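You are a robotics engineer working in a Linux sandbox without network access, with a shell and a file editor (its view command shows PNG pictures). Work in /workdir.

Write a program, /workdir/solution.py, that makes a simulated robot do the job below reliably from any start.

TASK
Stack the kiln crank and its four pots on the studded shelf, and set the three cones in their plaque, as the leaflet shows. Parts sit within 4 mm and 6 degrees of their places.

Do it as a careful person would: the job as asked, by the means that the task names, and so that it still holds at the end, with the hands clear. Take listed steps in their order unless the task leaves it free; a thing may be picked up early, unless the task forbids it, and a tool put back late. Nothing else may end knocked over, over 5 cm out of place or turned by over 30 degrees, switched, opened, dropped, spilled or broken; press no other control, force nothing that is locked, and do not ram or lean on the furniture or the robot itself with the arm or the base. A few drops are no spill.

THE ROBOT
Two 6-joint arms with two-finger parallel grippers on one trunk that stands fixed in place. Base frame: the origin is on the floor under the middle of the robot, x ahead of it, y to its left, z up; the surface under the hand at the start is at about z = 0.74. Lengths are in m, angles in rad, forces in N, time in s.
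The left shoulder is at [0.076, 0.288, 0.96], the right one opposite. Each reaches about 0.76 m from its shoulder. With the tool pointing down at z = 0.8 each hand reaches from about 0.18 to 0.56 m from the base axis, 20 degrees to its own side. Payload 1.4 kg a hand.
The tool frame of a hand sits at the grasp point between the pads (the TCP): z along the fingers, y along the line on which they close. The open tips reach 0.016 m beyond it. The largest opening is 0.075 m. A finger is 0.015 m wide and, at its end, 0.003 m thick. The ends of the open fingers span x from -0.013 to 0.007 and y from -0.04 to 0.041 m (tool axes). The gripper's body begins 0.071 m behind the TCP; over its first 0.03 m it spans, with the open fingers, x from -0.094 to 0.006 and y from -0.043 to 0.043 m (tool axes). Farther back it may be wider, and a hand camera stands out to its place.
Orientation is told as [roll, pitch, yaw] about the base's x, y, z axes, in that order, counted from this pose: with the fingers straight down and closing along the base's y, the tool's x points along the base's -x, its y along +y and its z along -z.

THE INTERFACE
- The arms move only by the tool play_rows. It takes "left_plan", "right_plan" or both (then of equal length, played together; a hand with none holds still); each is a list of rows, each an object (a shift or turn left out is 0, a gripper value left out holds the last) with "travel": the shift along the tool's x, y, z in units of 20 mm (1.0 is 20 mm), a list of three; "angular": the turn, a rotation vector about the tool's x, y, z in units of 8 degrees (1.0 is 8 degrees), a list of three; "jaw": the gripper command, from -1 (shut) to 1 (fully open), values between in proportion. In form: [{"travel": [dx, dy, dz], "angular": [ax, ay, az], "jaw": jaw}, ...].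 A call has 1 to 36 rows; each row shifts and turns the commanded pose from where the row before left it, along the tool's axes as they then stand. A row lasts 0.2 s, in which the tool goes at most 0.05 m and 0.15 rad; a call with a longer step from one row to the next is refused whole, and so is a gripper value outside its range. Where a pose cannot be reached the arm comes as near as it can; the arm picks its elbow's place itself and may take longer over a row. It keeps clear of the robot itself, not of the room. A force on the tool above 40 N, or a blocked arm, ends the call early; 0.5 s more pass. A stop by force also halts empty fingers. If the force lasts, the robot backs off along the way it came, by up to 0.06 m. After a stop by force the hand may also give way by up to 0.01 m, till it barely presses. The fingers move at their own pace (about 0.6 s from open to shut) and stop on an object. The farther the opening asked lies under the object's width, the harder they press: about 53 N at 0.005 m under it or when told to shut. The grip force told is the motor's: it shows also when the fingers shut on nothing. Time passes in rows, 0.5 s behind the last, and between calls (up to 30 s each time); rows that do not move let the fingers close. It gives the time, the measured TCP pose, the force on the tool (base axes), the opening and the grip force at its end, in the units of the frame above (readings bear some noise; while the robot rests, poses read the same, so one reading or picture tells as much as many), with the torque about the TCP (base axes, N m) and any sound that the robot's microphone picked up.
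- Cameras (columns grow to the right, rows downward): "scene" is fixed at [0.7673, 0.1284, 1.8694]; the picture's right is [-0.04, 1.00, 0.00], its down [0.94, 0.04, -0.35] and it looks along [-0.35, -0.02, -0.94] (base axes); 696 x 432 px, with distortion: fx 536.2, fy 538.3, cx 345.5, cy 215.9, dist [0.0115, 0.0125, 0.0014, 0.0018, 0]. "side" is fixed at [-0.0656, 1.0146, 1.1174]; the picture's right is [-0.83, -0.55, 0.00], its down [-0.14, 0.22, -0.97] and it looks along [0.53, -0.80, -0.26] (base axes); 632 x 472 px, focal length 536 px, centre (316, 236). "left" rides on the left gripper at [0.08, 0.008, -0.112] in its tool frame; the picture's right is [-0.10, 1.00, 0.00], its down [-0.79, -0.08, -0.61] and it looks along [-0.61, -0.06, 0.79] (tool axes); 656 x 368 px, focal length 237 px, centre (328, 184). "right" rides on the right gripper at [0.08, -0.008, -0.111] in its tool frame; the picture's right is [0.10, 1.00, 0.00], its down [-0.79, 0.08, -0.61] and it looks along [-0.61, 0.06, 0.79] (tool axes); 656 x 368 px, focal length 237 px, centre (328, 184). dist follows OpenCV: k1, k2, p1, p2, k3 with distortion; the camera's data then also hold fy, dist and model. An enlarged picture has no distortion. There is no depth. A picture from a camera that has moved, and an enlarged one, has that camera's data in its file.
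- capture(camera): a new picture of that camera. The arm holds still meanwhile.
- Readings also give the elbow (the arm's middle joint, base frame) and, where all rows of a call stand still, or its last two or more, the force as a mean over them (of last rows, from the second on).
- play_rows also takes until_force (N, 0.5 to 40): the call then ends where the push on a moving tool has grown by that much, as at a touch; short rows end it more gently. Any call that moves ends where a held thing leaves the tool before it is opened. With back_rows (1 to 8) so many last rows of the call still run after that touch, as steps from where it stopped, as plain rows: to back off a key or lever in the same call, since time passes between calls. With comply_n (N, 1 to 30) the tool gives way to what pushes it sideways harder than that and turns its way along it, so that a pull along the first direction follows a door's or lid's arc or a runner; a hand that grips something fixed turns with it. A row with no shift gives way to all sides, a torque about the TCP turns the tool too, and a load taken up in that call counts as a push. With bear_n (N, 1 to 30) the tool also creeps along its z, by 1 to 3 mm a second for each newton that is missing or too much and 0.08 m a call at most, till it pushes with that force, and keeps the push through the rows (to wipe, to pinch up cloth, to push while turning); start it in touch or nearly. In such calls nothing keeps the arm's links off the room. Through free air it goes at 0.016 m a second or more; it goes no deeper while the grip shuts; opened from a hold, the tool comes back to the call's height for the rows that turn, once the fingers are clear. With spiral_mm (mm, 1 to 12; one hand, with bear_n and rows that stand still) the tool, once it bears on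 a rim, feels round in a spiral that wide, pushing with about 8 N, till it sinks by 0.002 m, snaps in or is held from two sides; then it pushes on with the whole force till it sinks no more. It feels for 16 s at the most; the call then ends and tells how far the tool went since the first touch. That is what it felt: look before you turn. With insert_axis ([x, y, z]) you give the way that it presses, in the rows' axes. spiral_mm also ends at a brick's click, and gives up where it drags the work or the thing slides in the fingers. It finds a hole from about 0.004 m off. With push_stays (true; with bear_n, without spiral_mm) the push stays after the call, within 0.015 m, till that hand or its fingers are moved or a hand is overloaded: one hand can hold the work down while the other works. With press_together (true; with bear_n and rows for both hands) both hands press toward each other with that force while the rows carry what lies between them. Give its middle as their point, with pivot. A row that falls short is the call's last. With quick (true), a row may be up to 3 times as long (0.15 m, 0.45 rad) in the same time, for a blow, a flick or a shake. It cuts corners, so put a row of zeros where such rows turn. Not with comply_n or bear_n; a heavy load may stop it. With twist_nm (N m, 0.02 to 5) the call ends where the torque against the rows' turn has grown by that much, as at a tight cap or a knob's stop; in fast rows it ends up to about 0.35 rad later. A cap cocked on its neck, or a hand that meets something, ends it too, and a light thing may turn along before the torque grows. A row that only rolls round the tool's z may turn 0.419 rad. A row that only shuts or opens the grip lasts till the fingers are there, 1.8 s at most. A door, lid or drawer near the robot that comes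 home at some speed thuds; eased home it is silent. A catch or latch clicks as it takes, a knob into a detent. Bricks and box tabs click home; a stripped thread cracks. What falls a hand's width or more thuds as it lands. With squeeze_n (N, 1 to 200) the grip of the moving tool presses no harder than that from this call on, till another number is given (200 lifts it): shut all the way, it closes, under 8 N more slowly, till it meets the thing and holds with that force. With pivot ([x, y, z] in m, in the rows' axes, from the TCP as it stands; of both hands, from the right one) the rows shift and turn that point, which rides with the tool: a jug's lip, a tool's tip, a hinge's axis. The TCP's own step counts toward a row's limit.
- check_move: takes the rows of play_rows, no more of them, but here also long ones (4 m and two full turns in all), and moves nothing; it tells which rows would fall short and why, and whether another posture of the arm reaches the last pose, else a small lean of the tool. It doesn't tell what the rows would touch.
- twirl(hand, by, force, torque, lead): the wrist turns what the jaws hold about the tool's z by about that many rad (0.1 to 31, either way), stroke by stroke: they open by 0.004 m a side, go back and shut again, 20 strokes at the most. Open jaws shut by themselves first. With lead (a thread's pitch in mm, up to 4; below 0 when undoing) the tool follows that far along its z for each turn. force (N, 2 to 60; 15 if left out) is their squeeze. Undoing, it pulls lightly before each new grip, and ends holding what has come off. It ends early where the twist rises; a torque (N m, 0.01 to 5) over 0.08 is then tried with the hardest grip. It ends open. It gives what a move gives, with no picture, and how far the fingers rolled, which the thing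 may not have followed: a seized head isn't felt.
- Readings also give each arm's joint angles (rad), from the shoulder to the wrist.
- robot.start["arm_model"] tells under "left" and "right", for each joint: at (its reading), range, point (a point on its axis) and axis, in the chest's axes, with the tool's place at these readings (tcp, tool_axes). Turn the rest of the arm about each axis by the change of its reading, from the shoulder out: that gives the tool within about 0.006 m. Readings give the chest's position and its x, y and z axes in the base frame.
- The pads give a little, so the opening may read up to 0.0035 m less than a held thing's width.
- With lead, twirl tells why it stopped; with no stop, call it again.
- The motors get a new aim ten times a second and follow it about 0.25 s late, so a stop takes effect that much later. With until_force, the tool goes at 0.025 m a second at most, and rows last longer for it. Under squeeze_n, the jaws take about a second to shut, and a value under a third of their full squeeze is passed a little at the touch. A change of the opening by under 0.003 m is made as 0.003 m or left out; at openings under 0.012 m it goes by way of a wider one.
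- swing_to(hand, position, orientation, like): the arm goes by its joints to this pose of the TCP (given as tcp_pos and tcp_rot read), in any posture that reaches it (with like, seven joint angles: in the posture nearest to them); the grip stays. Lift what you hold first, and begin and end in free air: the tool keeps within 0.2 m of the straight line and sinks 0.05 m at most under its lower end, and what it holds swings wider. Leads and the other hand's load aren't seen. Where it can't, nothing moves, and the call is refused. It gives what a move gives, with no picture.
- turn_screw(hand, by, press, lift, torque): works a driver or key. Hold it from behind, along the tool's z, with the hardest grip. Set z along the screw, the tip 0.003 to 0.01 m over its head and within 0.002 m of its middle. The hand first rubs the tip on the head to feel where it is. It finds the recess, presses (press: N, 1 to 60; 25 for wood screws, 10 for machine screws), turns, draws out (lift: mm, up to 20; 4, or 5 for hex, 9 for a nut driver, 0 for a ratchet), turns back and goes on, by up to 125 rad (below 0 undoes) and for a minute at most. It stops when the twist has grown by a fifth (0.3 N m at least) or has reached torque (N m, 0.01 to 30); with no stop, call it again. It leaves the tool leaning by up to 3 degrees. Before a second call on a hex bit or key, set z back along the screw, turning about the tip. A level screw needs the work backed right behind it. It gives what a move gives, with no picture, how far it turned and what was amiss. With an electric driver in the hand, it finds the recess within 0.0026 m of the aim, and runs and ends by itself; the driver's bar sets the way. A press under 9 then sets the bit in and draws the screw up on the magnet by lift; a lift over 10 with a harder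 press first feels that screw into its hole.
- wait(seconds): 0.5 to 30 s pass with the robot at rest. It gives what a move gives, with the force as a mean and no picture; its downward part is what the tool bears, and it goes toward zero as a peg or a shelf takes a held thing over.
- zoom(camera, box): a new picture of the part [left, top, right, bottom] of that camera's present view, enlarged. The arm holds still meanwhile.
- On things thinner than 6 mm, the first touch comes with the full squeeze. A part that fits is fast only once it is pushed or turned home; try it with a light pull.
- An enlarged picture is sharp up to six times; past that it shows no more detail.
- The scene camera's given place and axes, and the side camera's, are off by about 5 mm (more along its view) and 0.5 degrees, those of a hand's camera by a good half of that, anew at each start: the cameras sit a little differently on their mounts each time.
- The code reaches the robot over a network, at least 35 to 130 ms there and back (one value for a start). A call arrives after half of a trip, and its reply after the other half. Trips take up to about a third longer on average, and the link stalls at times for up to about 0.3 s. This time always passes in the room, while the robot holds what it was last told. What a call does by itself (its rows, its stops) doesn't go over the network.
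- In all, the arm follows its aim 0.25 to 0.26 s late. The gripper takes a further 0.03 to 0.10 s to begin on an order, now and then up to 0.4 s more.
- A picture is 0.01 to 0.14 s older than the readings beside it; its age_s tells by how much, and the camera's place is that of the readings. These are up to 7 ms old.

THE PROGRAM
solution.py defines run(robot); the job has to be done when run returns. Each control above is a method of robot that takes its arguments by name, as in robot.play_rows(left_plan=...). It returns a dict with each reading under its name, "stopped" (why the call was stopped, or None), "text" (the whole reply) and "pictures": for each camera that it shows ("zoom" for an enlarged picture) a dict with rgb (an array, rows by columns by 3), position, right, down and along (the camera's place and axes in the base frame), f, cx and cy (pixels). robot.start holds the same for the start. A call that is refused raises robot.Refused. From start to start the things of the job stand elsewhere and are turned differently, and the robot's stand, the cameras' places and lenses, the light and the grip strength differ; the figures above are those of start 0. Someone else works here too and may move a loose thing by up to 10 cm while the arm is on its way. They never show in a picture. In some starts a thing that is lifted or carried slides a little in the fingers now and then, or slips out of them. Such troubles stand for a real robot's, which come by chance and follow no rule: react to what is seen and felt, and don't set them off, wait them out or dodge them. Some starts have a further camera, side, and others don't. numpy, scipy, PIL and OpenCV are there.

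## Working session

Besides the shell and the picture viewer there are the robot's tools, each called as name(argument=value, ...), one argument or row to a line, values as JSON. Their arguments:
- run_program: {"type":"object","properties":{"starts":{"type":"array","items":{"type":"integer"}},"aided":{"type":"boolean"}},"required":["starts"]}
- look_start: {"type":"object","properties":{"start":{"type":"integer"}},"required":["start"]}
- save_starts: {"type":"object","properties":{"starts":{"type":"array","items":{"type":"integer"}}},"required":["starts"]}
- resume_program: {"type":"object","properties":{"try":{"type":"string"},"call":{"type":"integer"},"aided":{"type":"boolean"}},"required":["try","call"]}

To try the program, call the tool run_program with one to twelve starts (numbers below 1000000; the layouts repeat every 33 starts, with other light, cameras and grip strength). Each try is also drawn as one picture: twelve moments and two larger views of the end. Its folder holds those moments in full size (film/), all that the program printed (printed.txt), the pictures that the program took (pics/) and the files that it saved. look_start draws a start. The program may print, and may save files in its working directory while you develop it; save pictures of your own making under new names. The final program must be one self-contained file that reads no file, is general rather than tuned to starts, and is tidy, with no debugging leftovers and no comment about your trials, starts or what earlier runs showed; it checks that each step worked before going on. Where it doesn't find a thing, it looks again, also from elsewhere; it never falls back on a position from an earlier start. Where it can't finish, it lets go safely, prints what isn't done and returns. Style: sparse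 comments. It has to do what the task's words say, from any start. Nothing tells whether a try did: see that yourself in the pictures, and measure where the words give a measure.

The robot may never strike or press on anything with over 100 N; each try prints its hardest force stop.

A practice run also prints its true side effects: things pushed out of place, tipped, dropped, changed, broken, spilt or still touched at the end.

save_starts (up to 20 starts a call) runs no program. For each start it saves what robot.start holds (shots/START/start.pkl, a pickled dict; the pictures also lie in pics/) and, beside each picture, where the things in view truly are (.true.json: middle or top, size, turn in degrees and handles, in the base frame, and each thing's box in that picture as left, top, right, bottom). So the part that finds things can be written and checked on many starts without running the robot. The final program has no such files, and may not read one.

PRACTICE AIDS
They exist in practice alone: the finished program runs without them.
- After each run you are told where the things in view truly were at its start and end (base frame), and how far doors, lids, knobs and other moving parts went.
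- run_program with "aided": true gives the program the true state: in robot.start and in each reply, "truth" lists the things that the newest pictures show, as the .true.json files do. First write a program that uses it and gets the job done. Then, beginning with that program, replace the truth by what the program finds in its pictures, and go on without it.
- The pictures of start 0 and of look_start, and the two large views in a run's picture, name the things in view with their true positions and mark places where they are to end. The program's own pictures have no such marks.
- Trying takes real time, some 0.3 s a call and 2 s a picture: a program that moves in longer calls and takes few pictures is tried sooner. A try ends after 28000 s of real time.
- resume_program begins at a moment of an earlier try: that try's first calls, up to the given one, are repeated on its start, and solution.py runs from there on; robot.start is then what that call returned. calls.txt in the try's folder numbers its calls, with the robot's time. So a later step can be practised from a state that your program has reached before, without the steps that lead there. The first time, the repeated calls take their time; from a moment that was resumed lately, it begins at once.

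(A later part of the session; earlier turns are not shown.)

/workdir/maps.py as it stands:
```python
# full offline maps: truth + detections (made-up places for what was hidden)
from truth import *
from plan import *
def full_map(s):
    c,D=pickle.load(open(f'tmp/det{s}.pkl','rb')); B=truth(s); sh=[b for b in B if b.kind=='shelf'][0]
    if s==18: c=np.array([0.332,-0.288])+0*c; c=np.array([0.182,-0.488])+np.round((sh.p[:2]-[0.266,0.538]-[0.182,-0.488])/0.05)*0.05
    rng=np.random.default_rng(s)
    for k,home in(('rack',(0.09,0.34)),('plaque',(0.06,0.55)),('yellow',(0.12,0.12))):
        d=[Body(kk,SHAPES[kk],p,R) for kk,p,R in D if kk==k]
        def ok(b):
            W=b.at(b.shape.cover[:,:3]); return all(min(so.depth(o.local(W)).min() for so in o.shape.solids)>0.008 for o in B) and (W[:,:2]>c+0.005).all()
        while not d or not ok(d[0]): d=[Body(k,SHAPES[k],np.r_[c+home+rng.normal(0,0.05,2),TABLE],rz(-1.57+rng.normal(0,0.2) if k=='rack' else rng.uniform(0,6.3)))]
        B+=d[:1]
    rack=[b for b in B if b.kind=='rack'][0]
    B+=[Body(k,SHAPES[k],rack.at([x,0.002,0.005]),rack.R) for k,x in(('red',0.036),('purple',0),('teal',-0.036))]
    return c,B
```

View /workdir/tmp/a.png

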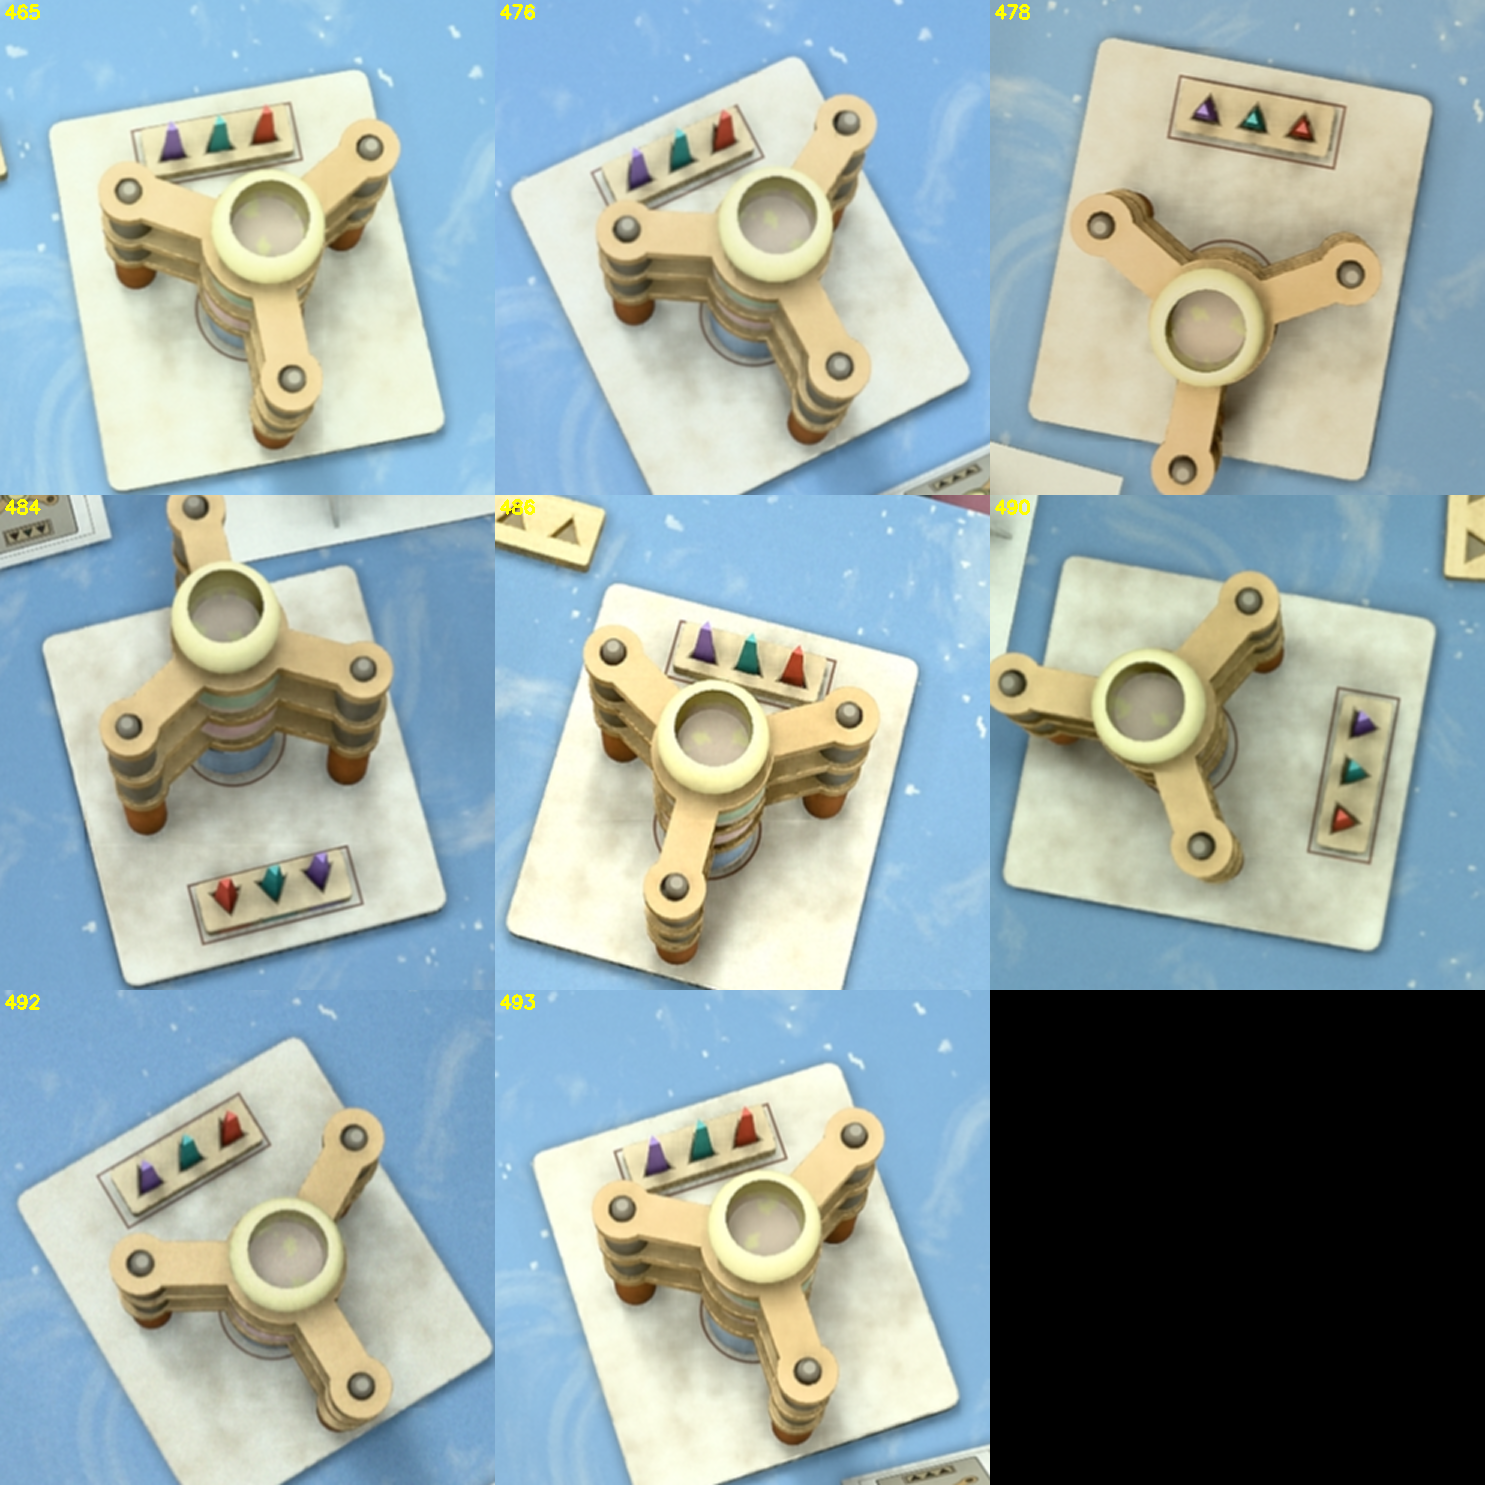

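```bash
cd /workdir && cat umeas.py && ls runs/049_start478/pics | tail -12 && tail -20 runs/049_start478/calls.txt | cut -c1-200; cat runs/049_start478/printed.txt; grep -n "no arm can bring" -B45 -A6 solution.py | head -150
```

```text
# umeas.py NNN s,x,y,yaw ...: fits shelf, top setter, yellow, plaque and cones to the final scene zooms; offsets in the shelf's frame
import sys; src=open('uend.py').read().split('ims=[]')[0]; exec(src)
for a in sys.argv[2:]:
    s,x,y,yaw=a.split(','); m,_,_=index('%s_start%s'%(sys.argv[1],s)); ks=sorted(m)
    hand=[k for k in ks if re.search('left|right',m[k])][-1]
    P=mosaic([pic(m[k]) for k in ks if k>hand+1][-9:]); eye=eye_of(P); view=View(P,eye)
    R=rz(math.radians(float(yaw))); o=np.array([float(x),float(y),TABLE])+R@[0,0.0222,0]
    mk=lambda k,l:Body(k,SHAPES[k],o+R@np.array(l,float),R)
    shelf=mk('shelf',(0,0,0)); B=[shelf,mk('blue',(0,0,SHELF_TOP))]; z=SHELF_TOP
    for pot,pil,h in LEVELS:
        if pot!='blue': B.append(mk(pot,(0,0,z)))
        B+=[mk(pil,st+z*UP) for st in STUDS]; z+=h; B.append(mk('setter',(0,0,z))); z+=PLATE
    yel=mk('yellow',(0,0,z)); pl=mk('plaque',PLAQUE_AT); cones=[Body(k,SHAPES[k],pl.at(at),R) for k,at in zip(CONES,SOCKETS['plaque'])]
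    ideal={b:b.copy() for b in [yel,pl]+cones}; allb=B+[yel,pl]+cones
    fit=Fit([view],B,{b:spread_of(standing_doubt(b,0.0008,0.01)) for b in B[1:]},spread_of(doubt_of(0.006,0.012,0.01,0.01)))
    fit.sweep(eye,grid(*[(0.03,0.003)]*2,0,0,0,0),4); fit.settle((6,5,4,3,2))
    fit=Fit([view],allb,{b:spread_of(standing_doubt(b,0.004 if b in ideal else 0.0008,0.1 if b in ideal else 0.01)) for b in allb[1:]},spread_of(doubt_of(0.002,0.004,0.003,0.003))); fit.settle((5,4,3,2))
    print(s,'fit %.2f'%fit.support()[0],' '.join('%s %.1f mm %.1f deg (%.2f)'%(b.kind,1000*np.hypot(*(b.p-i.p)[:2]),math.degrees(wrap(b.yaw-i.yaw,2*math.pi)),fit.support([b])[0]) for b,i in ideal.items()))
792_zoom.json
792_zoom.png
793_zoom.json
793_zoom.png
794_zoom.json
794_zoom.png
795_zoom.json
795_zoom.png
796_zoom.json
796_zoom.png
797_zoom.json
797_zoom.png
725 1136.6 s play_rows
726 1137.6 s play_rows
727 1138.8 s play_rows
728 1139.8 s play_rows
729 1140.8 s play_rows
730 1142.2 s play_rows
731 1142.2 s capture
732 1143.2 s zoom
733 1146.2 s capture
734 1147.3 s zoom
735 1158.1 s play_rows
736 1162.3 s play_rows
737 1162.4 s zoom
738 1162.4 s zoom
739 1162.5 s zoom
740 1162.6 s zoom
741 1162.8 s zoom
742 1162.8 s zoom
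743 1162.9 s zoom
744 1163.0 s zoom
Done.
2384-                raise Trouble('the stack has come apart')
2385-            return now[index][0]
2386-
2387-        def options():
2388-            if home is move.origin and goal.kind == body.kind and move.setbacks < 3 and not poor:
2389-                yield seat
2390-            for spot in self.refuges(body, middle_of(home)):
2391-                yield lambda: self.room.socketed(spot)
2392-
2393-        for option in options():
2394-            for give in stances(self.room, arm, option(), [grasp], RISE, [body], True, 0.0).values():
2395-                if option is seat and body.kind in ('setter', 'yellow'):
2396-                    self.shaken.update(b for b in self.loose() if body.kind == 'yellow' or not self.room.over(b, [body]))
2397-                return self.place(give, option)
2398-        raise Trouble(f'there is no place for the {body.kind}')
2399-
2400-    def advance(self):
2401-        """Takes or sets one part toward the leaflet's next open place; returns False when there is none."""
2402-        room, shelf = self.room, self.room.one('shelf')
2403-        if shelf is None:
2404-            raise Trouble('the shelf was not found')
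2405-        holder = next((arm for arm in self.arms if arm.held is not None), None)
2406-        for part, good in self.loose().items() if holder is None else ():
2407-            if not good or part in self.shaken:
2408-                self.shaken.discard(part)
2409-                self.inspect(part)
2410-        steps = self.steps()
2411-        index = next((k for k, (_, part) in enumerate(steps) if part is None), None)
2412-        if index is None:
2413-            return False
2414-        if holder:
2415-            self.deliver(holder, index)
2416-            return True
2417-        goal, seated = steps[index][0], [part for _, part in steps]
2418-        strays = [b for b in room.over(shelf) if b not in seated and b.kind not in ('plaque', *CONES)]
2419-        top = max(strays, key=lambda b: b.p[2], default=None)
2420-        fallen = [b for b in room.all(*GRASPS) if b.lean > LEVEL and b not in seated]
2421-        bodies = [b for b in room.all(goal.kind) if b not in seated + fallen and not (b in self.amiss and room.over(b))]
2422-        cones = [cone for b in room.all(goal.kind) for cone in room.cones_in(b)]
2423-        aside = cones or [top] * (top not in [None] + bodies + fallen) + fallen
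2424-        self.move = next(filter(None, (plan_aside(room, self.arms, b) for b in aside)), None)
2425-        if self.move is None and bodies and not cones:
2426-            self.move = plan_move(room, self.arms, bodies, goal, self.shunned, self.placed)
2427-        if self.move is None:
2428-            self.placed, self.amiss = [*self.amiss, *self.placed], set()
2429:            raise Trouble(f'no arm can bring a {goal.kind} part to its place')
2430-        self.pick(self.move)
2431-        return True
2432-
2433-    def recover(self):
2434-        """After a setback: finds out what the hands hold, and lifts the busy one clear."""
2435-        reply, self.unfound = self.robot.wait(seconds=1.5), {}
```

```bash
cd /workdir && for d in runs/04[4-9]_*; do n=$(ls $d/pics 2>/dev/null | grep -c png); c=$(wc -l < $d/calls.txt); echo "$d pics=$n calls=$c sol=$(stat -c %y $d/solution.py | cut -c12-19) end=$(stat -c %y $d/film.png | cut -c12-19) first=$(ls -tr $d/pics | head -1 | xargs -I{} stat -c %y $d/pics/{} | cut -c12-19)"; done; ls *.py; grep -n "^def plan_move" -A62 solution.py; grep -n "^def plan_aside" -A30 solution.py
```

```text
runs/044_start2 pics=168 calls=424 sol=12:15:05 end=00:00:00 first=00:00:00
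runs/044_start9 pics=43 calls=128 sol=12:15:05 end=00:00:00 first=00:00:00
runs/045_start344 pics=252 calls=609 sol=12:32:51 end=00:00:00 first=00:00:00
runs/045_start345 pics=298 calls=746 sol=12:31:31 end=00:00:00 first=00:00:00
runs/045_start347 pics=293 calls=715 sol=12:34:09 end=00:00:00 first=00:00:00
runs/045_start348 pics=366 calls=850 sol=12:34:03 end=00:00:00 first=00:00:00
runs/045_start349 pics=308 calls=758 sol=12:31:30 end=00:00:00 first=00:00:00
runs/045_start350 pics=286 calls=667 sol=12:34:15 end=00:00:00 first=00:00:00
runs/045_start351 pics=348 calls=840 sol=12:34:11 end=00:00:00 first=00:00:00
runs/045_start353 pics=306 calls=738 sol=12:32:45 end=00:00:00 first=00:00:00
runs/045_start354 pics=380 calls=873 sol=12:31:25 end=00:00:00 first=00:00:00
runs/045_start355 pics=284 calls=688 sol=12:31:30 end=00:00:00 first=00:00:00
runs/045_start357 pics=301 calls=708 sol=12:32:38 end=00:00:00 first=00:00:00
runs/045_start359 pics=308 calls=729 sol=12:32:46 end=00:00:00 first=00:00:00
runs/046_start354 pics=1 calls=496 sol=13:33:18 end=00:00:00 first=00:00:00
runs/047_start354 pics=0 calls=495 sol=13:50:03 end=00:00:00 first=
runs/048_start344 pics=273 calls=636 sol=13:55:56 end=00:00:00 first=00:00:00
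runs/048_start355 pics=216 calls=510 sol=13:55:57 end=00:00:00 first=00:00:00
runs/049_start465 pics=302 calls=722 sol=14:30:18 end=00:00:00 first=00:00:00
runs/049_start467 pics=280 calls=639 sol=14:30:22 end=00:00:00 first=00:00:00
runs/049_start471 pics=377 calls=859 sol=14:31:13 end=00:00:00 first=00:00:00
runs/049_start476 pics=314 calls=783 sol=14:31:15 end=00:00:00 first=00:00:00
runs/049_start478 pics=322 calls=744 sol=14:29:33 end=00:00:00 first=00:00:00
runs/049_start484 pics=294 calls=700 sol=14:29:34 end=00:00:00 first=00:00:00
runs/049_start486 pics=296 calls=696 sol=14:30:26 end=00:00:00 first=00:00:00
runs/049_start490 pics=347 calls=840 sol=14:29:33 end=00:00:00 first=00:00:00
runs/049_start492 pics=314 calls=752 sol=14:30:17 end=00:00:00 first=00:00:00
runs/049_start493 pics=293 calls=712 sol=14:29:31 end=00:00:00 first=00:00:00
acc.py
asidetest.py
ba.py
ba2.py
ba3.py
build.py
cal1.py
cal2.py
cal3.py
cal4.py
cal5.py
calls.py
col.py
col2.py
col3.py
cone1.py
conelag.py
conetest.py
crop.py
dbg1.py
det1.py
dev.py
devlib.py
drift.py
drops.py
ed.py
ex6.py
exp1.py
exp10.py
exp11.py
exp12.py
exp13.py
exp2.py
exp3.py
exp4.py
exp5.py
exp6.py
exp7.py
exp8.py
exp9.py
falltest.py
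final.py
fing.py
fing2.py
fit8.py
fit8b.py
furn.py
furn2.py
furn3.py
furn4.py
grip0.py
heldre.py
hunts.py
hunts2.py
inhand.py
inhand2.py
jams.py
keep.py
lag1.py
lag2.py
lag3.py
lay.py
leans.py
mapdraw.py
maps.py
meas0.py
montage.py
mos.py
moves.py
numfit.py
offline1.py
ortho0.py
over.py
pics.py
plantest.py
plantest2.py
plantest3.py
potmove.py
prior.py
prop0.py
prop1.py
prop2.py
prop3.py
rat2.py
rattle.py
rel.py
sagdata.py
sagfit.py
sagfit2.py
sagfit3.py
sagfit4.py
setr.py
solution.py
state.py
stitch.py
stk.py
surv.py
swap.py
t.py
t2.py
t354.py
tri.py
trk.py
truth.py
uend.py
umeas.py
upics.py
viz.py
y1.py
y2.py
1638:def plan_move(room, arms, bodies, goal, shunned, placed):
1639-    """The next carry that brings one of these like parts to a goal: straight there, or to a spot on the table."""
1640-    kind = bodies[0].kind
1641-    there = [b for b in bodies if np.linalg.norm(b.p - goal.p) < 0.03]
1642-    gives = {a: stances(room, a, goal, GRASPS[kind], RISE, there, True) for a in arms}
1643-    takes = {(b, a): stances(room, a, b, GRASPS[kind], rise_for(b), [b]) for b in there or bodies for a in arms}
1644-    for (b, a), take in takes.items():
1645-        for grasp, stance in take.items():
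1646-            stance.cost += sum(0.7 * (b is s.body) + 0.5 * (a is s.arm) + 1.5 * (grasp is s.grasp) for s in shunned)
1647-    best = cheapest(best_move(take, gives[a]) for (_, a), take in takes.items())
1648-    ends = {a: min(s.cost + s.grasp.cost for s in give.values()) for a, give in gives.items() if give}
1649-    starts = {key: min(s.cost + s.grasp.cost for s in take.values()) for key, take in takes.items() if take}
1650-    if not ends or not starts:
1651-        return best
1652-    last = min(ends, key=ends.get)
1653-    body, first = min(starts, key=lambda key: starts[key] + 0.3 * (key[1] is not last))
1654-    toll = REGRASP * (1 + placed.count(body))
1655-    least, total = starts[body, first] + ends[last] + toll, best.cost if best else np.inf
1656-    for spot in free_spots(room, body, awkward(first, last), rz(body.yaw)) if least < total else ():
1657-        again = best_move(stances(room, last, spot, list(gives[last]), 0.04, [body]), gives[last])
1658-        if again and starts[body, first] + again.cost + toll < total:
1659-            take = takes[body, first]
1660-            put = best_move(take, stances(room, first, spot, list(take), 0.04, [body], True))
1661-            if put and put.cost + again.cost + toll < total:
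1662-                best, total = put, put.cost + again.cost + toll
1663-        if total < least + 1.0:
1664-            break
1665-    return best
1666-
1667-
1668-# Keeping the map
1669-
1670-SURE, CLEAR = 0.55, 0.75
1671-FLOOR = doubt_of(0.0004, 0.0003, 0.004, 0.004)
1672-PLAY = np.array([0.0012, 0.0006, 0.0004, 0.008, 0.008, 0.025])  # how a held part may lie off its grip
1673-CONE_PLAY = np.array([0.0003, 0.0015, 0.0004, 0.015, 0.04, 0.008])
1674-SLIDES = grid((0.032, 0.001), 0, 0, 0, 0, (0.45, 0.03))
1675-ROLLS = grid((0.006, 0.001), 0, (0.003, 0.001), 0, (0.36, 0.04), (0.09, 0.03))
1676-FAR_SLIDES = grid((0.03, 0.0015), (0.012, 0.002), 0, 0, 0, (0.9, 0.05))
1677-LOST = 0.015
1678-LEDGES = (('shelf', SHELF_TOP, 0.15), ('setter', PLATE, 0.06), ('rack', 0.0158, 0.08))
1679-UPRIGHT = (0.0, np.eye(3))
1680-RESTS = {
1681-    **dict.fromkeys(('setter', 'plaque'), [UPRIGHT]),
1682-    **{k: [UPRIGHT, (SHAPES[k].radius, FLAT)] for k in PILLARS},
1683-    **{k: [UPRIGHT, (SHAPES[k].radius, FLAT), (SHAPES[k].height, OVER)] for k in POTS},
1684-    **dict.fromkeys(CONES, [UPRIGHT, (0.0043, rx(-math.pi / 2 - 0.04))]),
1685-}
1686-
1687-
1688-def zoom_box(lens, middle, times):
1689-    """The box of an enlarged picture round a pixel."""
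1690-    size = lens[2]
1691-    half = size / times / 2
1692-    middle = np.clip(middle, half, size - half)
1693-    return [int(round(v)) for v in np.r_[middle - half, middle + half]]
1694-
1695-
1696-def pixels_in(lens, eye, pts):
1697-    c = (pts - eye.p) @ eye.R
1698-    return lens[1] + lens[0] * c[..., :2] / np.maximum(c[..., 2:], 1e-3)
1699-
1700-
1614:def plan_aside(room, arms, body):
1615-    """The next carry that brings a part to stand on the table; a fallen one may first be laid down another way."""
1616-    fallen = body.lean > FALLEN and body.kind in FALLEN_GRASPS
1617-    grasps, ends = (FALLEN_GRASPS if fallen else GRASPS).get(body.kind), {arm: {} for arm in arms}
1618-    takes = {arm: stances(room, arm, body, grasps, rise_for(body), [body]) for arm in arms}
1619-    if not any(takes.values()):
1620-        return None
1621-    for arm in arms:
1622-        for spot in free_spots(room, body, awkward(arm, reach=0.4), np.eye(3)):
1623-            for grasp, give in stances(room, arm, spot, grasps if fallen else list(takes[arm]), 0.04, [body], True).items():
1624-                ends[arm][grasp] = cheapest([ends[arm].get(grasp), give])
1625-    best = cheapest(best_move(takes[arm], ends[arm]) for arm in arms)
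1626-    total = best.cost if best else np.inf
1627-    for arm in (a for a in arms if fallen and takes[a]):
1628-        for spot in free_spots(room, body, awkward(arm), FLAT):
1629-            if total < 2 * REGRASP + 2:
1630-                return best
1631-            put = best_move(takes[arm], stances(room, arm, spot, list(takes[arm]), 0.04, [body], True))
1632-            again = put and cheapest(best_move(stances(room, a, spot, list(ends[a]), 0.04, [body]), ends[a]) for a in arms)
1633-            if again and put.cost + again.cost + 2 * REGRASP < total:
1634-                best, total = put, put.cost + again.cost + 2 * REGRASP
1635-    return best
1636-
1637-
1638-def plan_move(room, arms, bodies, goal, shunned, placed):
1639-    """The next carry that brings one of these like parts to a goal: straight there, or to a spot on the table."""
1640-    kind = bodies[0].kind
1641-    there = [b for b in bodies if np.linalg.norm(b.p - goal.p) < 0.03]
1642-    gives = {a: stances(room, a, goal, GRASPS[kind], RISE, there, True) for a in arms}
1643-    takes = {(b, a): stances(room, a, b, GRASPS[kind], rise_for(b), [b]) for b in there or bodies for a in arms}
1644-    for (b, a), take in takes.items():ls: cannot access 'runs/047_start354/pics': No such file or directory
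```

```bash
cd /workdir && grep -n "^def stances" -A60 solution.py; grep -n "^GRASPS" -B40 -A25 solution.py | grep -n -i -B2 -A6 "plaque" | head -80; tail -60 runs/049_start467/calls.txt | cut -c1-60 | tr '\n' ';'
```

```text
1539:def stances(room, arm, body, grasps, rise, skip, giving=False, spare=1.0):
1540-    """For each grasp the best stance at a part, from which the hand can also rise that far."""
1541-    if not grasps:
1542-        return {}
1543-    spins, heights = spins_of(body), np.linspace(0, rise, 2 + int(rise / 0.025))
1544-    which, spin = (a.ravel() for a in np.meshgrid(np.arange(len(grasps)), spins))
1545-    places, axes = np.array([g.p for g in grasps])[which], np.array([g.R for g in grasps])[which]
1546-    places, axes = (rz(spin) @ places[..., None])[..., 0], rz(spin) @ axes
1547-    p, R = body.at(places), body.R @ axes
1548-    q = arm.rough_joints(p + heights[:, None, None] * UP, R)
1549-    left = np.flatnonzero(within(q, 0.02 + 0.03 * spare).all(0) & (np.abs(R[:, 2, 1]) < 0.55))
1550-    cost, crowding, widths = strain(q).max(0), np.zeros(len(p)), np.array([g.openings[giving] for g in grasps])[which]
1551-    for level in q:
1552-        if len(left) == 0:
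1553-            return {}
1554-        balls = arm.balls(level[left], widths[left])[1]
1555-        gaps = np.vstack([room.gaps(balls, skip), own_gap(arm.hand, balls)])
1556-        crowding[left] = np.maximum(crowding[left], ((np.maximum(0.012 - gaps, 0) / 0.006) ** 2).sum(0))
1557-        balls[:, :2 * len(PADS), 2] += 0.004 * (1 - spare)  # fingers that hold a part deep down may touch the table first
1558-        left = left[(gaps.min(0) > 0.0012 * spare) & ((balls[..., 2] - balls[..., 3]).min(1) > TABLE)]
1559-        left = left[np.argsort((cost + crowding)[left])]
1560-        left = left[np.tril(which[left] == which[left, None]).sum(1) <= 5]
1561-    return {grasps[which[k]]: Stance(arm, body, grasps[which[k]], spin[k], places[k], axes[k], cost[k] + crowding[k])
1562-            for k in left[::-1]}
1563-
1564-
1565-class Move:
1566-    """One carry of a part by one arm."""
1567-
1568-    def __init__(self, take, give):
1569-        self.body, self.take, self.give, self.goal = take.body, take, give, give.body
1570-        self.cost, self.origin, self.setbacks = take.cost + give.cost + take.grasp.cost, take.body.copy(), 0
1571-
1572-
1573-def cheapest(options):
1574-    return min(filter(None, options), key=lambda o: o.cost, default=None)
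1575-
1576-
1577-def best_move(takes, gives):
1578-    return cheapest(Move(takes[g], gives[g]) for g in takes if g in gives)
1579-
1580-
1581-def rise_for(body):
1582-    """How far a part is lifted before it is carried off."""
1583-    return 0.03 if body.kind in ('setter', 'plaque') else 0.04
1584-
1585-
1586-def free_spots(room, body, toward, R):
1587-    """Clear places on the table for a part that is turned like this, the handiest first, each in several turns."""
1588-    if body.kind in CONES:
1589-        return [body.copy(p, rack.R) for rack in room.all('rack') for p in room.free_sockets(rack, [body])]
1590-    corners = body.shape.corners @ R.T
1591-    middle = body.shape.height / 2 * R[:, 2] * [1, 1, 0] + corners[:, 2].min() * UP
1592-    radius = np.hypot(*(corners - middle)[:, :2].T).max()
1593-    period = PERIODS.get(body.kind, 0.1) if R[2, 2] > 0.9 else 2 * math.pi
1594-    turns = sorted(wrap(np.arange(0, period - 0.01, math.pi / 4)), key=abs)
1595-    spots = lifted(spots_in(room.area, 0.0125), TABLE)
1596-    spots = spots[room.on_table(spots, radius + 0.018)]
1597-    rim = np.vstack([np.zeros(2), polygon(radius, 10), polygon(radius / 2, 5)])
1598-    spare = np.zeros(len(spots))
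1599-    for extra in (0.012, 0.024, 0.036):
20-1485-                    for yaw, cost in ((-math.pi / 2, 0), (math.pi / 2, 0.2))]
21-1486-            out.append(Grasp(kind, (0, RING, 0.006), -math.pi / 2, t, 0.002, 4, (-0.002, 0, 0.011), 0.0306))
22:1487-        elif kind == 'plaque':
23-1488-            out += [Grasp(kind, (x, 0, 0.009), yaw, t, 0.0035, 2500 * x * x, (-0.002, 0, 0.009), room=0.013, lean=lean)
24-1489-                    for yaw in (0, math.pi) for x in (-0.028, -0.014, 0, 0.014, 0.028) for lean in (0, -0.22, 0.22)]
25-1490-        else:
26-1491-            out += [Grasp(kind, (0, -0.0015, z), yaw, t, 0.016, cost, room=0.012)
27-1492-                    for yaw in (0, math.pi) for z, cost in ((0.032, 0), (0.042, 0.4))]
28-1493-    return out
580 881.0 s capture;581 882.0 s zoom;582 887.0 s play_rows;583 888.0 s play_rows;584 888.1 s capture;585 888.9 s zoom;586 891.2 s play_rows;587 892.6 s play_rows;588 892.7 s capture;589 893.5 s zoom;590 895.4 s play_rows;591 897.4 s play_rows;592 899.9 s play_rows;593 899.9 s capture;594 900.7 s zoom;595 903.4 s play_rows;596 903.4 s capture;597 904.2 s zoom;598 907.0 s play_rows;599 907.1 s capture;600 908.0 s zoom;601 910.2 s play_rows;602 911.1 s play_rows;603 912.1 s play_rows;604 913.1 s play_rows;605 914.1 s play_rows;606 916.1 s play_rows;607 916.2 s capture;608 917.3 s zoom;609 925.7 s play_rows;610 925.8 s capture;611 926.5 s zoom;612 935.7 s play_rows;613 937.3 s play_rows;614 937.4 s capture;615 938.5 s zoom;616 944.3 s play_rows;617 944.4 s capture;618 945.5 s zoom;619 948.3 s play_rows;620 951.9 s play_rows;621 952.0 s capture;622 953.3 s zoom;623 957.1 s wait;624 960.7 s play_rows;625 960.8 s capture;626 974.4 s zoom;627 989.7 s wait;628 993.3 s play_rows;629 995.5 s wait;630 997.0 s play_rows;631 999.2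 s wait;632 1001.4 s wait;633 1003.7 s wait;634 1005.9 s wait;635 1008.2 s wait;636 1010.4 s wait;637 1012.6 s wait;638 1020.6 s play_rows;639 1022.2 s play_rows;
```

```bash
cd /workdir && cat asidetest.py | head -50; echo ----; cat plantest3.py | head -50; echo ----; cat uend.py | head -30; sed -n 1598,1612p solution.py; sed -n 1468,1493p solution.py
```

```text
# offline: the top setter is lifted off again; is there a place for it when it lies a little off in the fingers?
import sys,time; import dev; from dev import *
np.set_printoptions(precision=1)
for run in sys.argv[1:]:
    job=None
    for f in sorted(glob.glob(run_dir(run)+'/snap/*.pkl')):
        j,_=load_snap(run,int(f[-8:-4])); st=j.steps(); k=next((k for k,(g,p) in enumerate(st) if p is None),None)
        if k is not None and st[k][0].kind=='yellow' and not any(a.held for a in j.arms): job=j; break
    if job is None: print(run,'no snap'); continue
    room=job.room; top=max(room.all('setter'),key=lambda b:b.p[2]); t=time.time(); m=plan_aside(room,job.arms,top)
    if m is None: print(run,'no move'); continue
    job.move=m; arm=m.take.arm; g=m.take.grasp; out=[]
    for dz,pitch in ((0,0),(-2,0),(-3.5,0),(0,0.04),(0,-0.04),(0,0.1),(0,-0.1)):
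        h=copy.copy(g); T=exp(pitch*g.R[:,1]); h.R=T@g.R; h.p=g.point+T@(g.p-g.point)+dz/1000*UP
        ok=next((1 for spot in job.refuges(top,middle_of(m.goal)) if stances(room,arm,spot,[h],RISE,[top],True,0.0)),0); out.append(ok)
    p,R=m.give.tool_at(m.goal); b=arm.balls(arm.rough_joints(p,R)[None],0.031)[1][0]; low=b[:,2]-b[:,3]-TABLE
    print(run,'tilt %d'%math.degrees(math.acos(-g.R[2,2])),'cost %.1f+%.1f'%(m.take.cost,m.give.cost),'fingers %.1f rest %.1f'%(1000*low[:2*len(PADS)].min(),1000*low[2*len(PADS):].min()),out,'%.0fs'%(time.time()-t),flush=True)
----
exec(open('plantest.py').read().split('for s in map')[0])
for s in map(int,sys.argv[1:]):
    class Rb: start=start(s)
    arms=[Arm(Rb,'left'),Arm(Rb,'right')]; c,B=full_map(s); room=Room(c); room.bodies=B; done=[]; msg=''; t=time.time()
    for goal,rise in seats(room):
        b=[b for b in room.all(goal.kind) if b not in done][0]
        if goal.kind!='plaque': b.p,b.R=goal.p,goal.R; done.append(b); continue
        for stage in (0,1):
          for i in range(3):
            m=plan_move(room,arms,[b],goal,[],[b]*stage)
            if m is None: msg+=' NONE'; break
            b.p,b.R=m.goal.p,m.goal.R; g=m.take.grasp
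            msg+=' %s%s%d%s:%.0f+%.0f'%('' if m.goal is goal else '>',m.take.arm.hand[0].upper(),round(math.degrees(math.acos(-g.R[2,2]))),'(lean)'*int(abs(g.R[2,1])>0.1),m.take.cost,m.give.cost)
            if m.goal is goal: break
          b.p,b.R=goal.p+goal.R@[0.001,0.0025,0],goal.R; msg+=' |'
        break
    print(s,'%.0fs'%(time.time()-t),msg,flush=True)
----
# uend.py NNN out: final scene zooms of unaided tries, warped to a view of the shelf; measures yellow and plaque against the shelf
import sys,glob,json,re,cv2,numpy as np; sys.path.insert(0,'src')
from upics import index; from viz import tile
from job import *
def pic(f):
    j=json.load(open(f[:-3]+'json')); j['rgb']=cv2.imread(f)[:,:,::-1].copy(); return j
def mosaic(parts):
    f=parts[0]['f']; lo=np.min([[-p['cx'],-p['cy']] for p in parts],0); hi=np.max([[p['rgb'].shape[1]-p['cx'],p['rgb'].shape[0]-p['cy']] for p in parts],0)
    rgb=np.zeros((int(hi[1]-lo[1]),int(hi[0]-lo[0]),3),np.uint8); c=-lo
    for p in parts:
        k=f/p['f']; M=np.c_[k*np.eye(2),c-0.5-k*(np.array([p['cx'],p['cy']])-0.5)]
        cv2.warpAffine(p['rgb'],M,rgb.shape[1::-1],rgb,cv2.INTER_LINEAR,cv2.BORDER_TRANSPARENT)
    return {**parts[0],'rgb':rgb,'cx':c[0],'cy':c[1]}
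ims=[]
for a in sys.argv[3:]:
    s,x,y,yaw=a.split(','); m,_,_=index('%s_start%s'%(sys.argv[1],s)); ks=sorted(m)
    hand=[k for k in ks if re.search('left|right',m[k])][-1]
    P=mosaic([pic(m[k]) for k in ks if k>hand+1][-9:]); eye=eye_of(P)
    R=rz(math.radians(float(yaw))); o=np.array([float(x),float(y),TABLE])+R@[0,0.0222,0]
    uv=pixels_in((np.array([P['f']]*2),np.array([P['cx'],P['cy']])),eye,o+R@[0,-0.03,0.08]).astype(int)
    im=cv2.getRectSubPix(P['rgb'][:,:,::-1].copy(),(330,330),tuple(map(float,uv))); im=cv2.resize(im,None,fx=1.5,fy=1.5,interpolation=cv2.INTER_CUBIC)
    cv2.putText(im,s,(4,18),0,0.6,(0,255,255),2); ims.append(im)
tile(ims,sys.argv[2],3 if len(ims)<10 else 4,1.0)
    spare = np.zeros(len(spots))
    for extra in (0.012, 0.024, 0.036):
        balls = np.dstack([spots[:, None] + lifted(rim, 0.008), np.full((len(spots), len(rim)), extra)])
        spare += room.gaps(balls, [body]).min(0) > 0
    chosen = []
    for k in np.argsort(toward(spots) - 0.03 * spare):
        if spare[k] and len(chosen) < 14 and all(np.linalg.norm(spots[k] - c) > 0.035 for c in chosen):
            chosen.append(spots[k])
    return [body.copy(p - rz(turn) @ middle, rz(turn) @ R) for p in chosen for turn in turns]


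def awkward(*arms, reach=0.35):
    """A measure of how far spots lie from the arms' easiest reach."""
    return lambda spots: np.max([np.abs(cdist(spots[:, :2], [arm_root(a.hand)[:2]])[:, 0] - reach) for a in arms], 0)

        grasp = copy.copy(self)
        grasp.p, grasp.R = -load[0] @ load[1], load[1].T
        return grasp


def grasps_for(kind):
    out = []
    for t in TILTS:
        if kind in POTS:
            z = {'blue': 0.038, 'yellow': 0.0235}.get(kind, 0.017)
            out += [Grasp(kind, (0, 0, z), 0, t, 0.005, cost, room=room) for room, cost in ROOMS]
        elif kind in PILLARS:
            body = barrel(kind)
            out += [Grasp(kind, (0, 0, body - 0.014), 0, t, 0.005, cost, room=room) for room, cost in ROOMS]
            out.append(Grasp(kind, (0, 0, body + 0.009), 0, t, body + 0.002, 2.5, (-0.001, 0, 0.009), 0.0108))
        elif kind == 'setter':
            out += [Grasp(kind, (0, 0.044, 0.006), yaw, t, 0.002, cost, (-0.002, 0, 0.011))
                    for yaw, cost in ((-math.pi / 2, 0), (math.pi / 2, 0.2))]
            out.append(Grasp(kind, (0, RING, 0.006), -math.pi / 2, t, 0.002, 4, (-0.002, 0, 0.011), 0.0306))
        elif kind == 'plaque':
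            out += [Grasp(kind, (x, 0, 0.009), yaw, t, 0.0035, 2500 * x * x, (-0.002, 0, 0.009), room=0.013, lean=lean)
                    for yaw in (0, math.pi) for x in (-0.028, -0.014, 0, 0.014, 0.028) for lean in (0, -0.22, 0.22)]
        else:
            out += [Grasp(kind, (0, -0.0015, z), yaw, t, 0.016, cost, room=0.012)
                    for yaw in (0, math.pi) for z, cost in ((0.032, 0), (0.042, 0.4))]
    return out
```

```bash
cd /workdir && ls runs/049_start467/pics | grep png | tail -16; ls runs/049_start467/film; ls shots | tr '\n' ' '; cat runs/049_start467/pics/000_*.json | head -c 600
```

```text
644_left.png
645_zoom.png
647_left.png
648_zoom.png
655_left.png
656_zoom.png
659_left.png
660_zoom.png
663_left.png
664_zoom.png
666_left.png
667_zoom.png
670_left.png
671_zoom.png
674_left.png
675_zoom.png
00_0s.png
01_38s.png
02_97s.png
03_120s.png
04_174s.png
05_223s.png
06_325s.png
07_403s.png
08_569s.png
09_703s.png
10_926s.png
11_1022s.png
0 1 10 11 12 13 14 15 16 17 18 19 2 20 21 22 23 24 25 26 27 28 29 3 30 31 32 4 5 6 7 8 9 {"position": [0.2366, 0.1159, 1.0699], "right": [0.0956, 0.9954, 0.0039], "down": [0.7867, -0.078, 0.6125], "along": [0.6099, -0.0555, -0.7905], "f": 237.3, "cx": 328.0, "cy": 184.0, "age_s": 0.044}{"position": [0.2732, -0.1846, 1.0697], "right": [-0.0983, 0.9952, 0.002], "down": [0.7899, 0.0768, 0.6083], "along": [0.6052, 0.0614, -0.7937], "f": 237.3, "cx": 328.0, "cy": 184.0, "age_s": 0.037}{"position": [-0.0264, 0.0284, 1.8728], "right": [0.3354, -0.9421, 0.0], "down": [-0.8584, -0.3056, -0.412], "along": [0.3881, 0.1382, -0.9112], "f": 574.4, "cx": 345.5, "cy": 215.9, "fy": 576.7, "dist": 
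```

```bash
cd /workdir && cat plantest.py | head -30; python - <<'E'
import cv2,glob,numpy as np
fs=sorted(glob.glob('runs/049_start467/pics/*.png'))[-12:]
print(fs)
ims=[cv2.resize(cv2.imread(f),(520,292)) for f in fs]
a=[cv2.resize(cv2.imread('runs/049_start467/film/'+f),(520,292)) for f in ('00_0s.png','09_703s.png','11_1022s.png')]
ims=a+ims
cv2.imwrite('tmp/b.png',np.vstack([np.hstack(ims[i:i+3]) for i in range(0,15,3)]))
E
```

```text
from maps import *
import time
def seats(room):
    sh=room.one('shelf'); z=0.016; out=[]
    for pot,pil in(('blue','tall'),('pink','short'),('green','short')):
        out.append((pot,sh.at([0,0,z]),0.03))
        for st in sorted(STUDS,key=lambda s:-np.linalg.norm(sh.at(s)-arm_root('left'))): out.append((pil,sh.at(st+z*UP),0.035))
        z+=0.07 if pil=='tall' else 0.04; out.append(('setter',sh.at([0,0,z]),0.032)); z+=0.012
    out.append(('yellow',sh.at([0,0,z]),0.03)); out.append(('plaque',sh.at([0,-0.1025,0.016]),0.03))
    for k,x in(('red',-1),('teal',0),('purple',1)): out.append((k,sh.at([x*0.028,-0.1005,0.021]),0.035))
    return [(Body(k,SHAPES[k],p,sh.R),r) for k,p,r in out]
for s in map(int,sys.argv[1:]):
    class Rb: start=start(s)
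    arms=[Arm(Rb,'left'),Arm(Rb,'right')]; c,B=full_map(s); room=Room(c); room.bodies=B; done=[]; msg=''; t=time.time(); n=0
    for goal,rise in seats(room):
        for i in range(3):
            m=plan_move(room,arms,[b for b in room.all(goal.kind) if b not in done],goal,[],[])
            if m is None:
                pickle.dump((s,goal.p,goal.R,[(b.kind,b.p,b.R,b in done) for b in B]),open('tmp/fail.pkl','wb'))
                b=[b for b in room.all(goal.kind) if b not in done][0]; msg+=' **%s(g%d)'%(goal.kind,sum(len(stances(room,a,goal,GRASPS[goal.kind],rise,[],True)) for a in arms)); b.p,b.R=goal.p,goal.R; done.append(b); break
            n+=1; m.body.p,m.body.R=m.goal.p,m.goal.R; g=m.take.grasp
            if m.cost>4 or m.goal is not goal: msg+=' %s%s%s%d%s:%.0f+%.0f'%(goal.kind[:2],'' if m.goal is goal else '>',m.take.arm.hand[0].upper(),round(math.degrees(math.acos(-g.R[2,2]))),'p'*(g.width==0.0108),m.take.cost,m.give.cost)
            if m.goal is goal: done.append(m.body); break
        else: msg+=' LOOP'+goal.kind
    print(s,n,'%.0fs'%(time.time()-t),msg,flush=True)
['runs/049_start467/pics/655_left.png', 'runs/049_start467/pics/656_zoom.png', 'runs/049_start467/pics/659_left.png', 'runs/049_start467/pics/660_zoom.png', 'runs/049_start467/pics/663_left.png', 'runs/049_start467/pics/664_zoom.png', 'runs/049_start467/pics/666_left.png', 'runs/049_start467/pics/667_zoom.png', 'runs/049_start467/pics/670_left.png', 'runs/049_start467/pics/671_zoom.png', 'runs/049_start467/pics/674_left.png', 'runs/049_start467/pics/675_zoom.png']
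```

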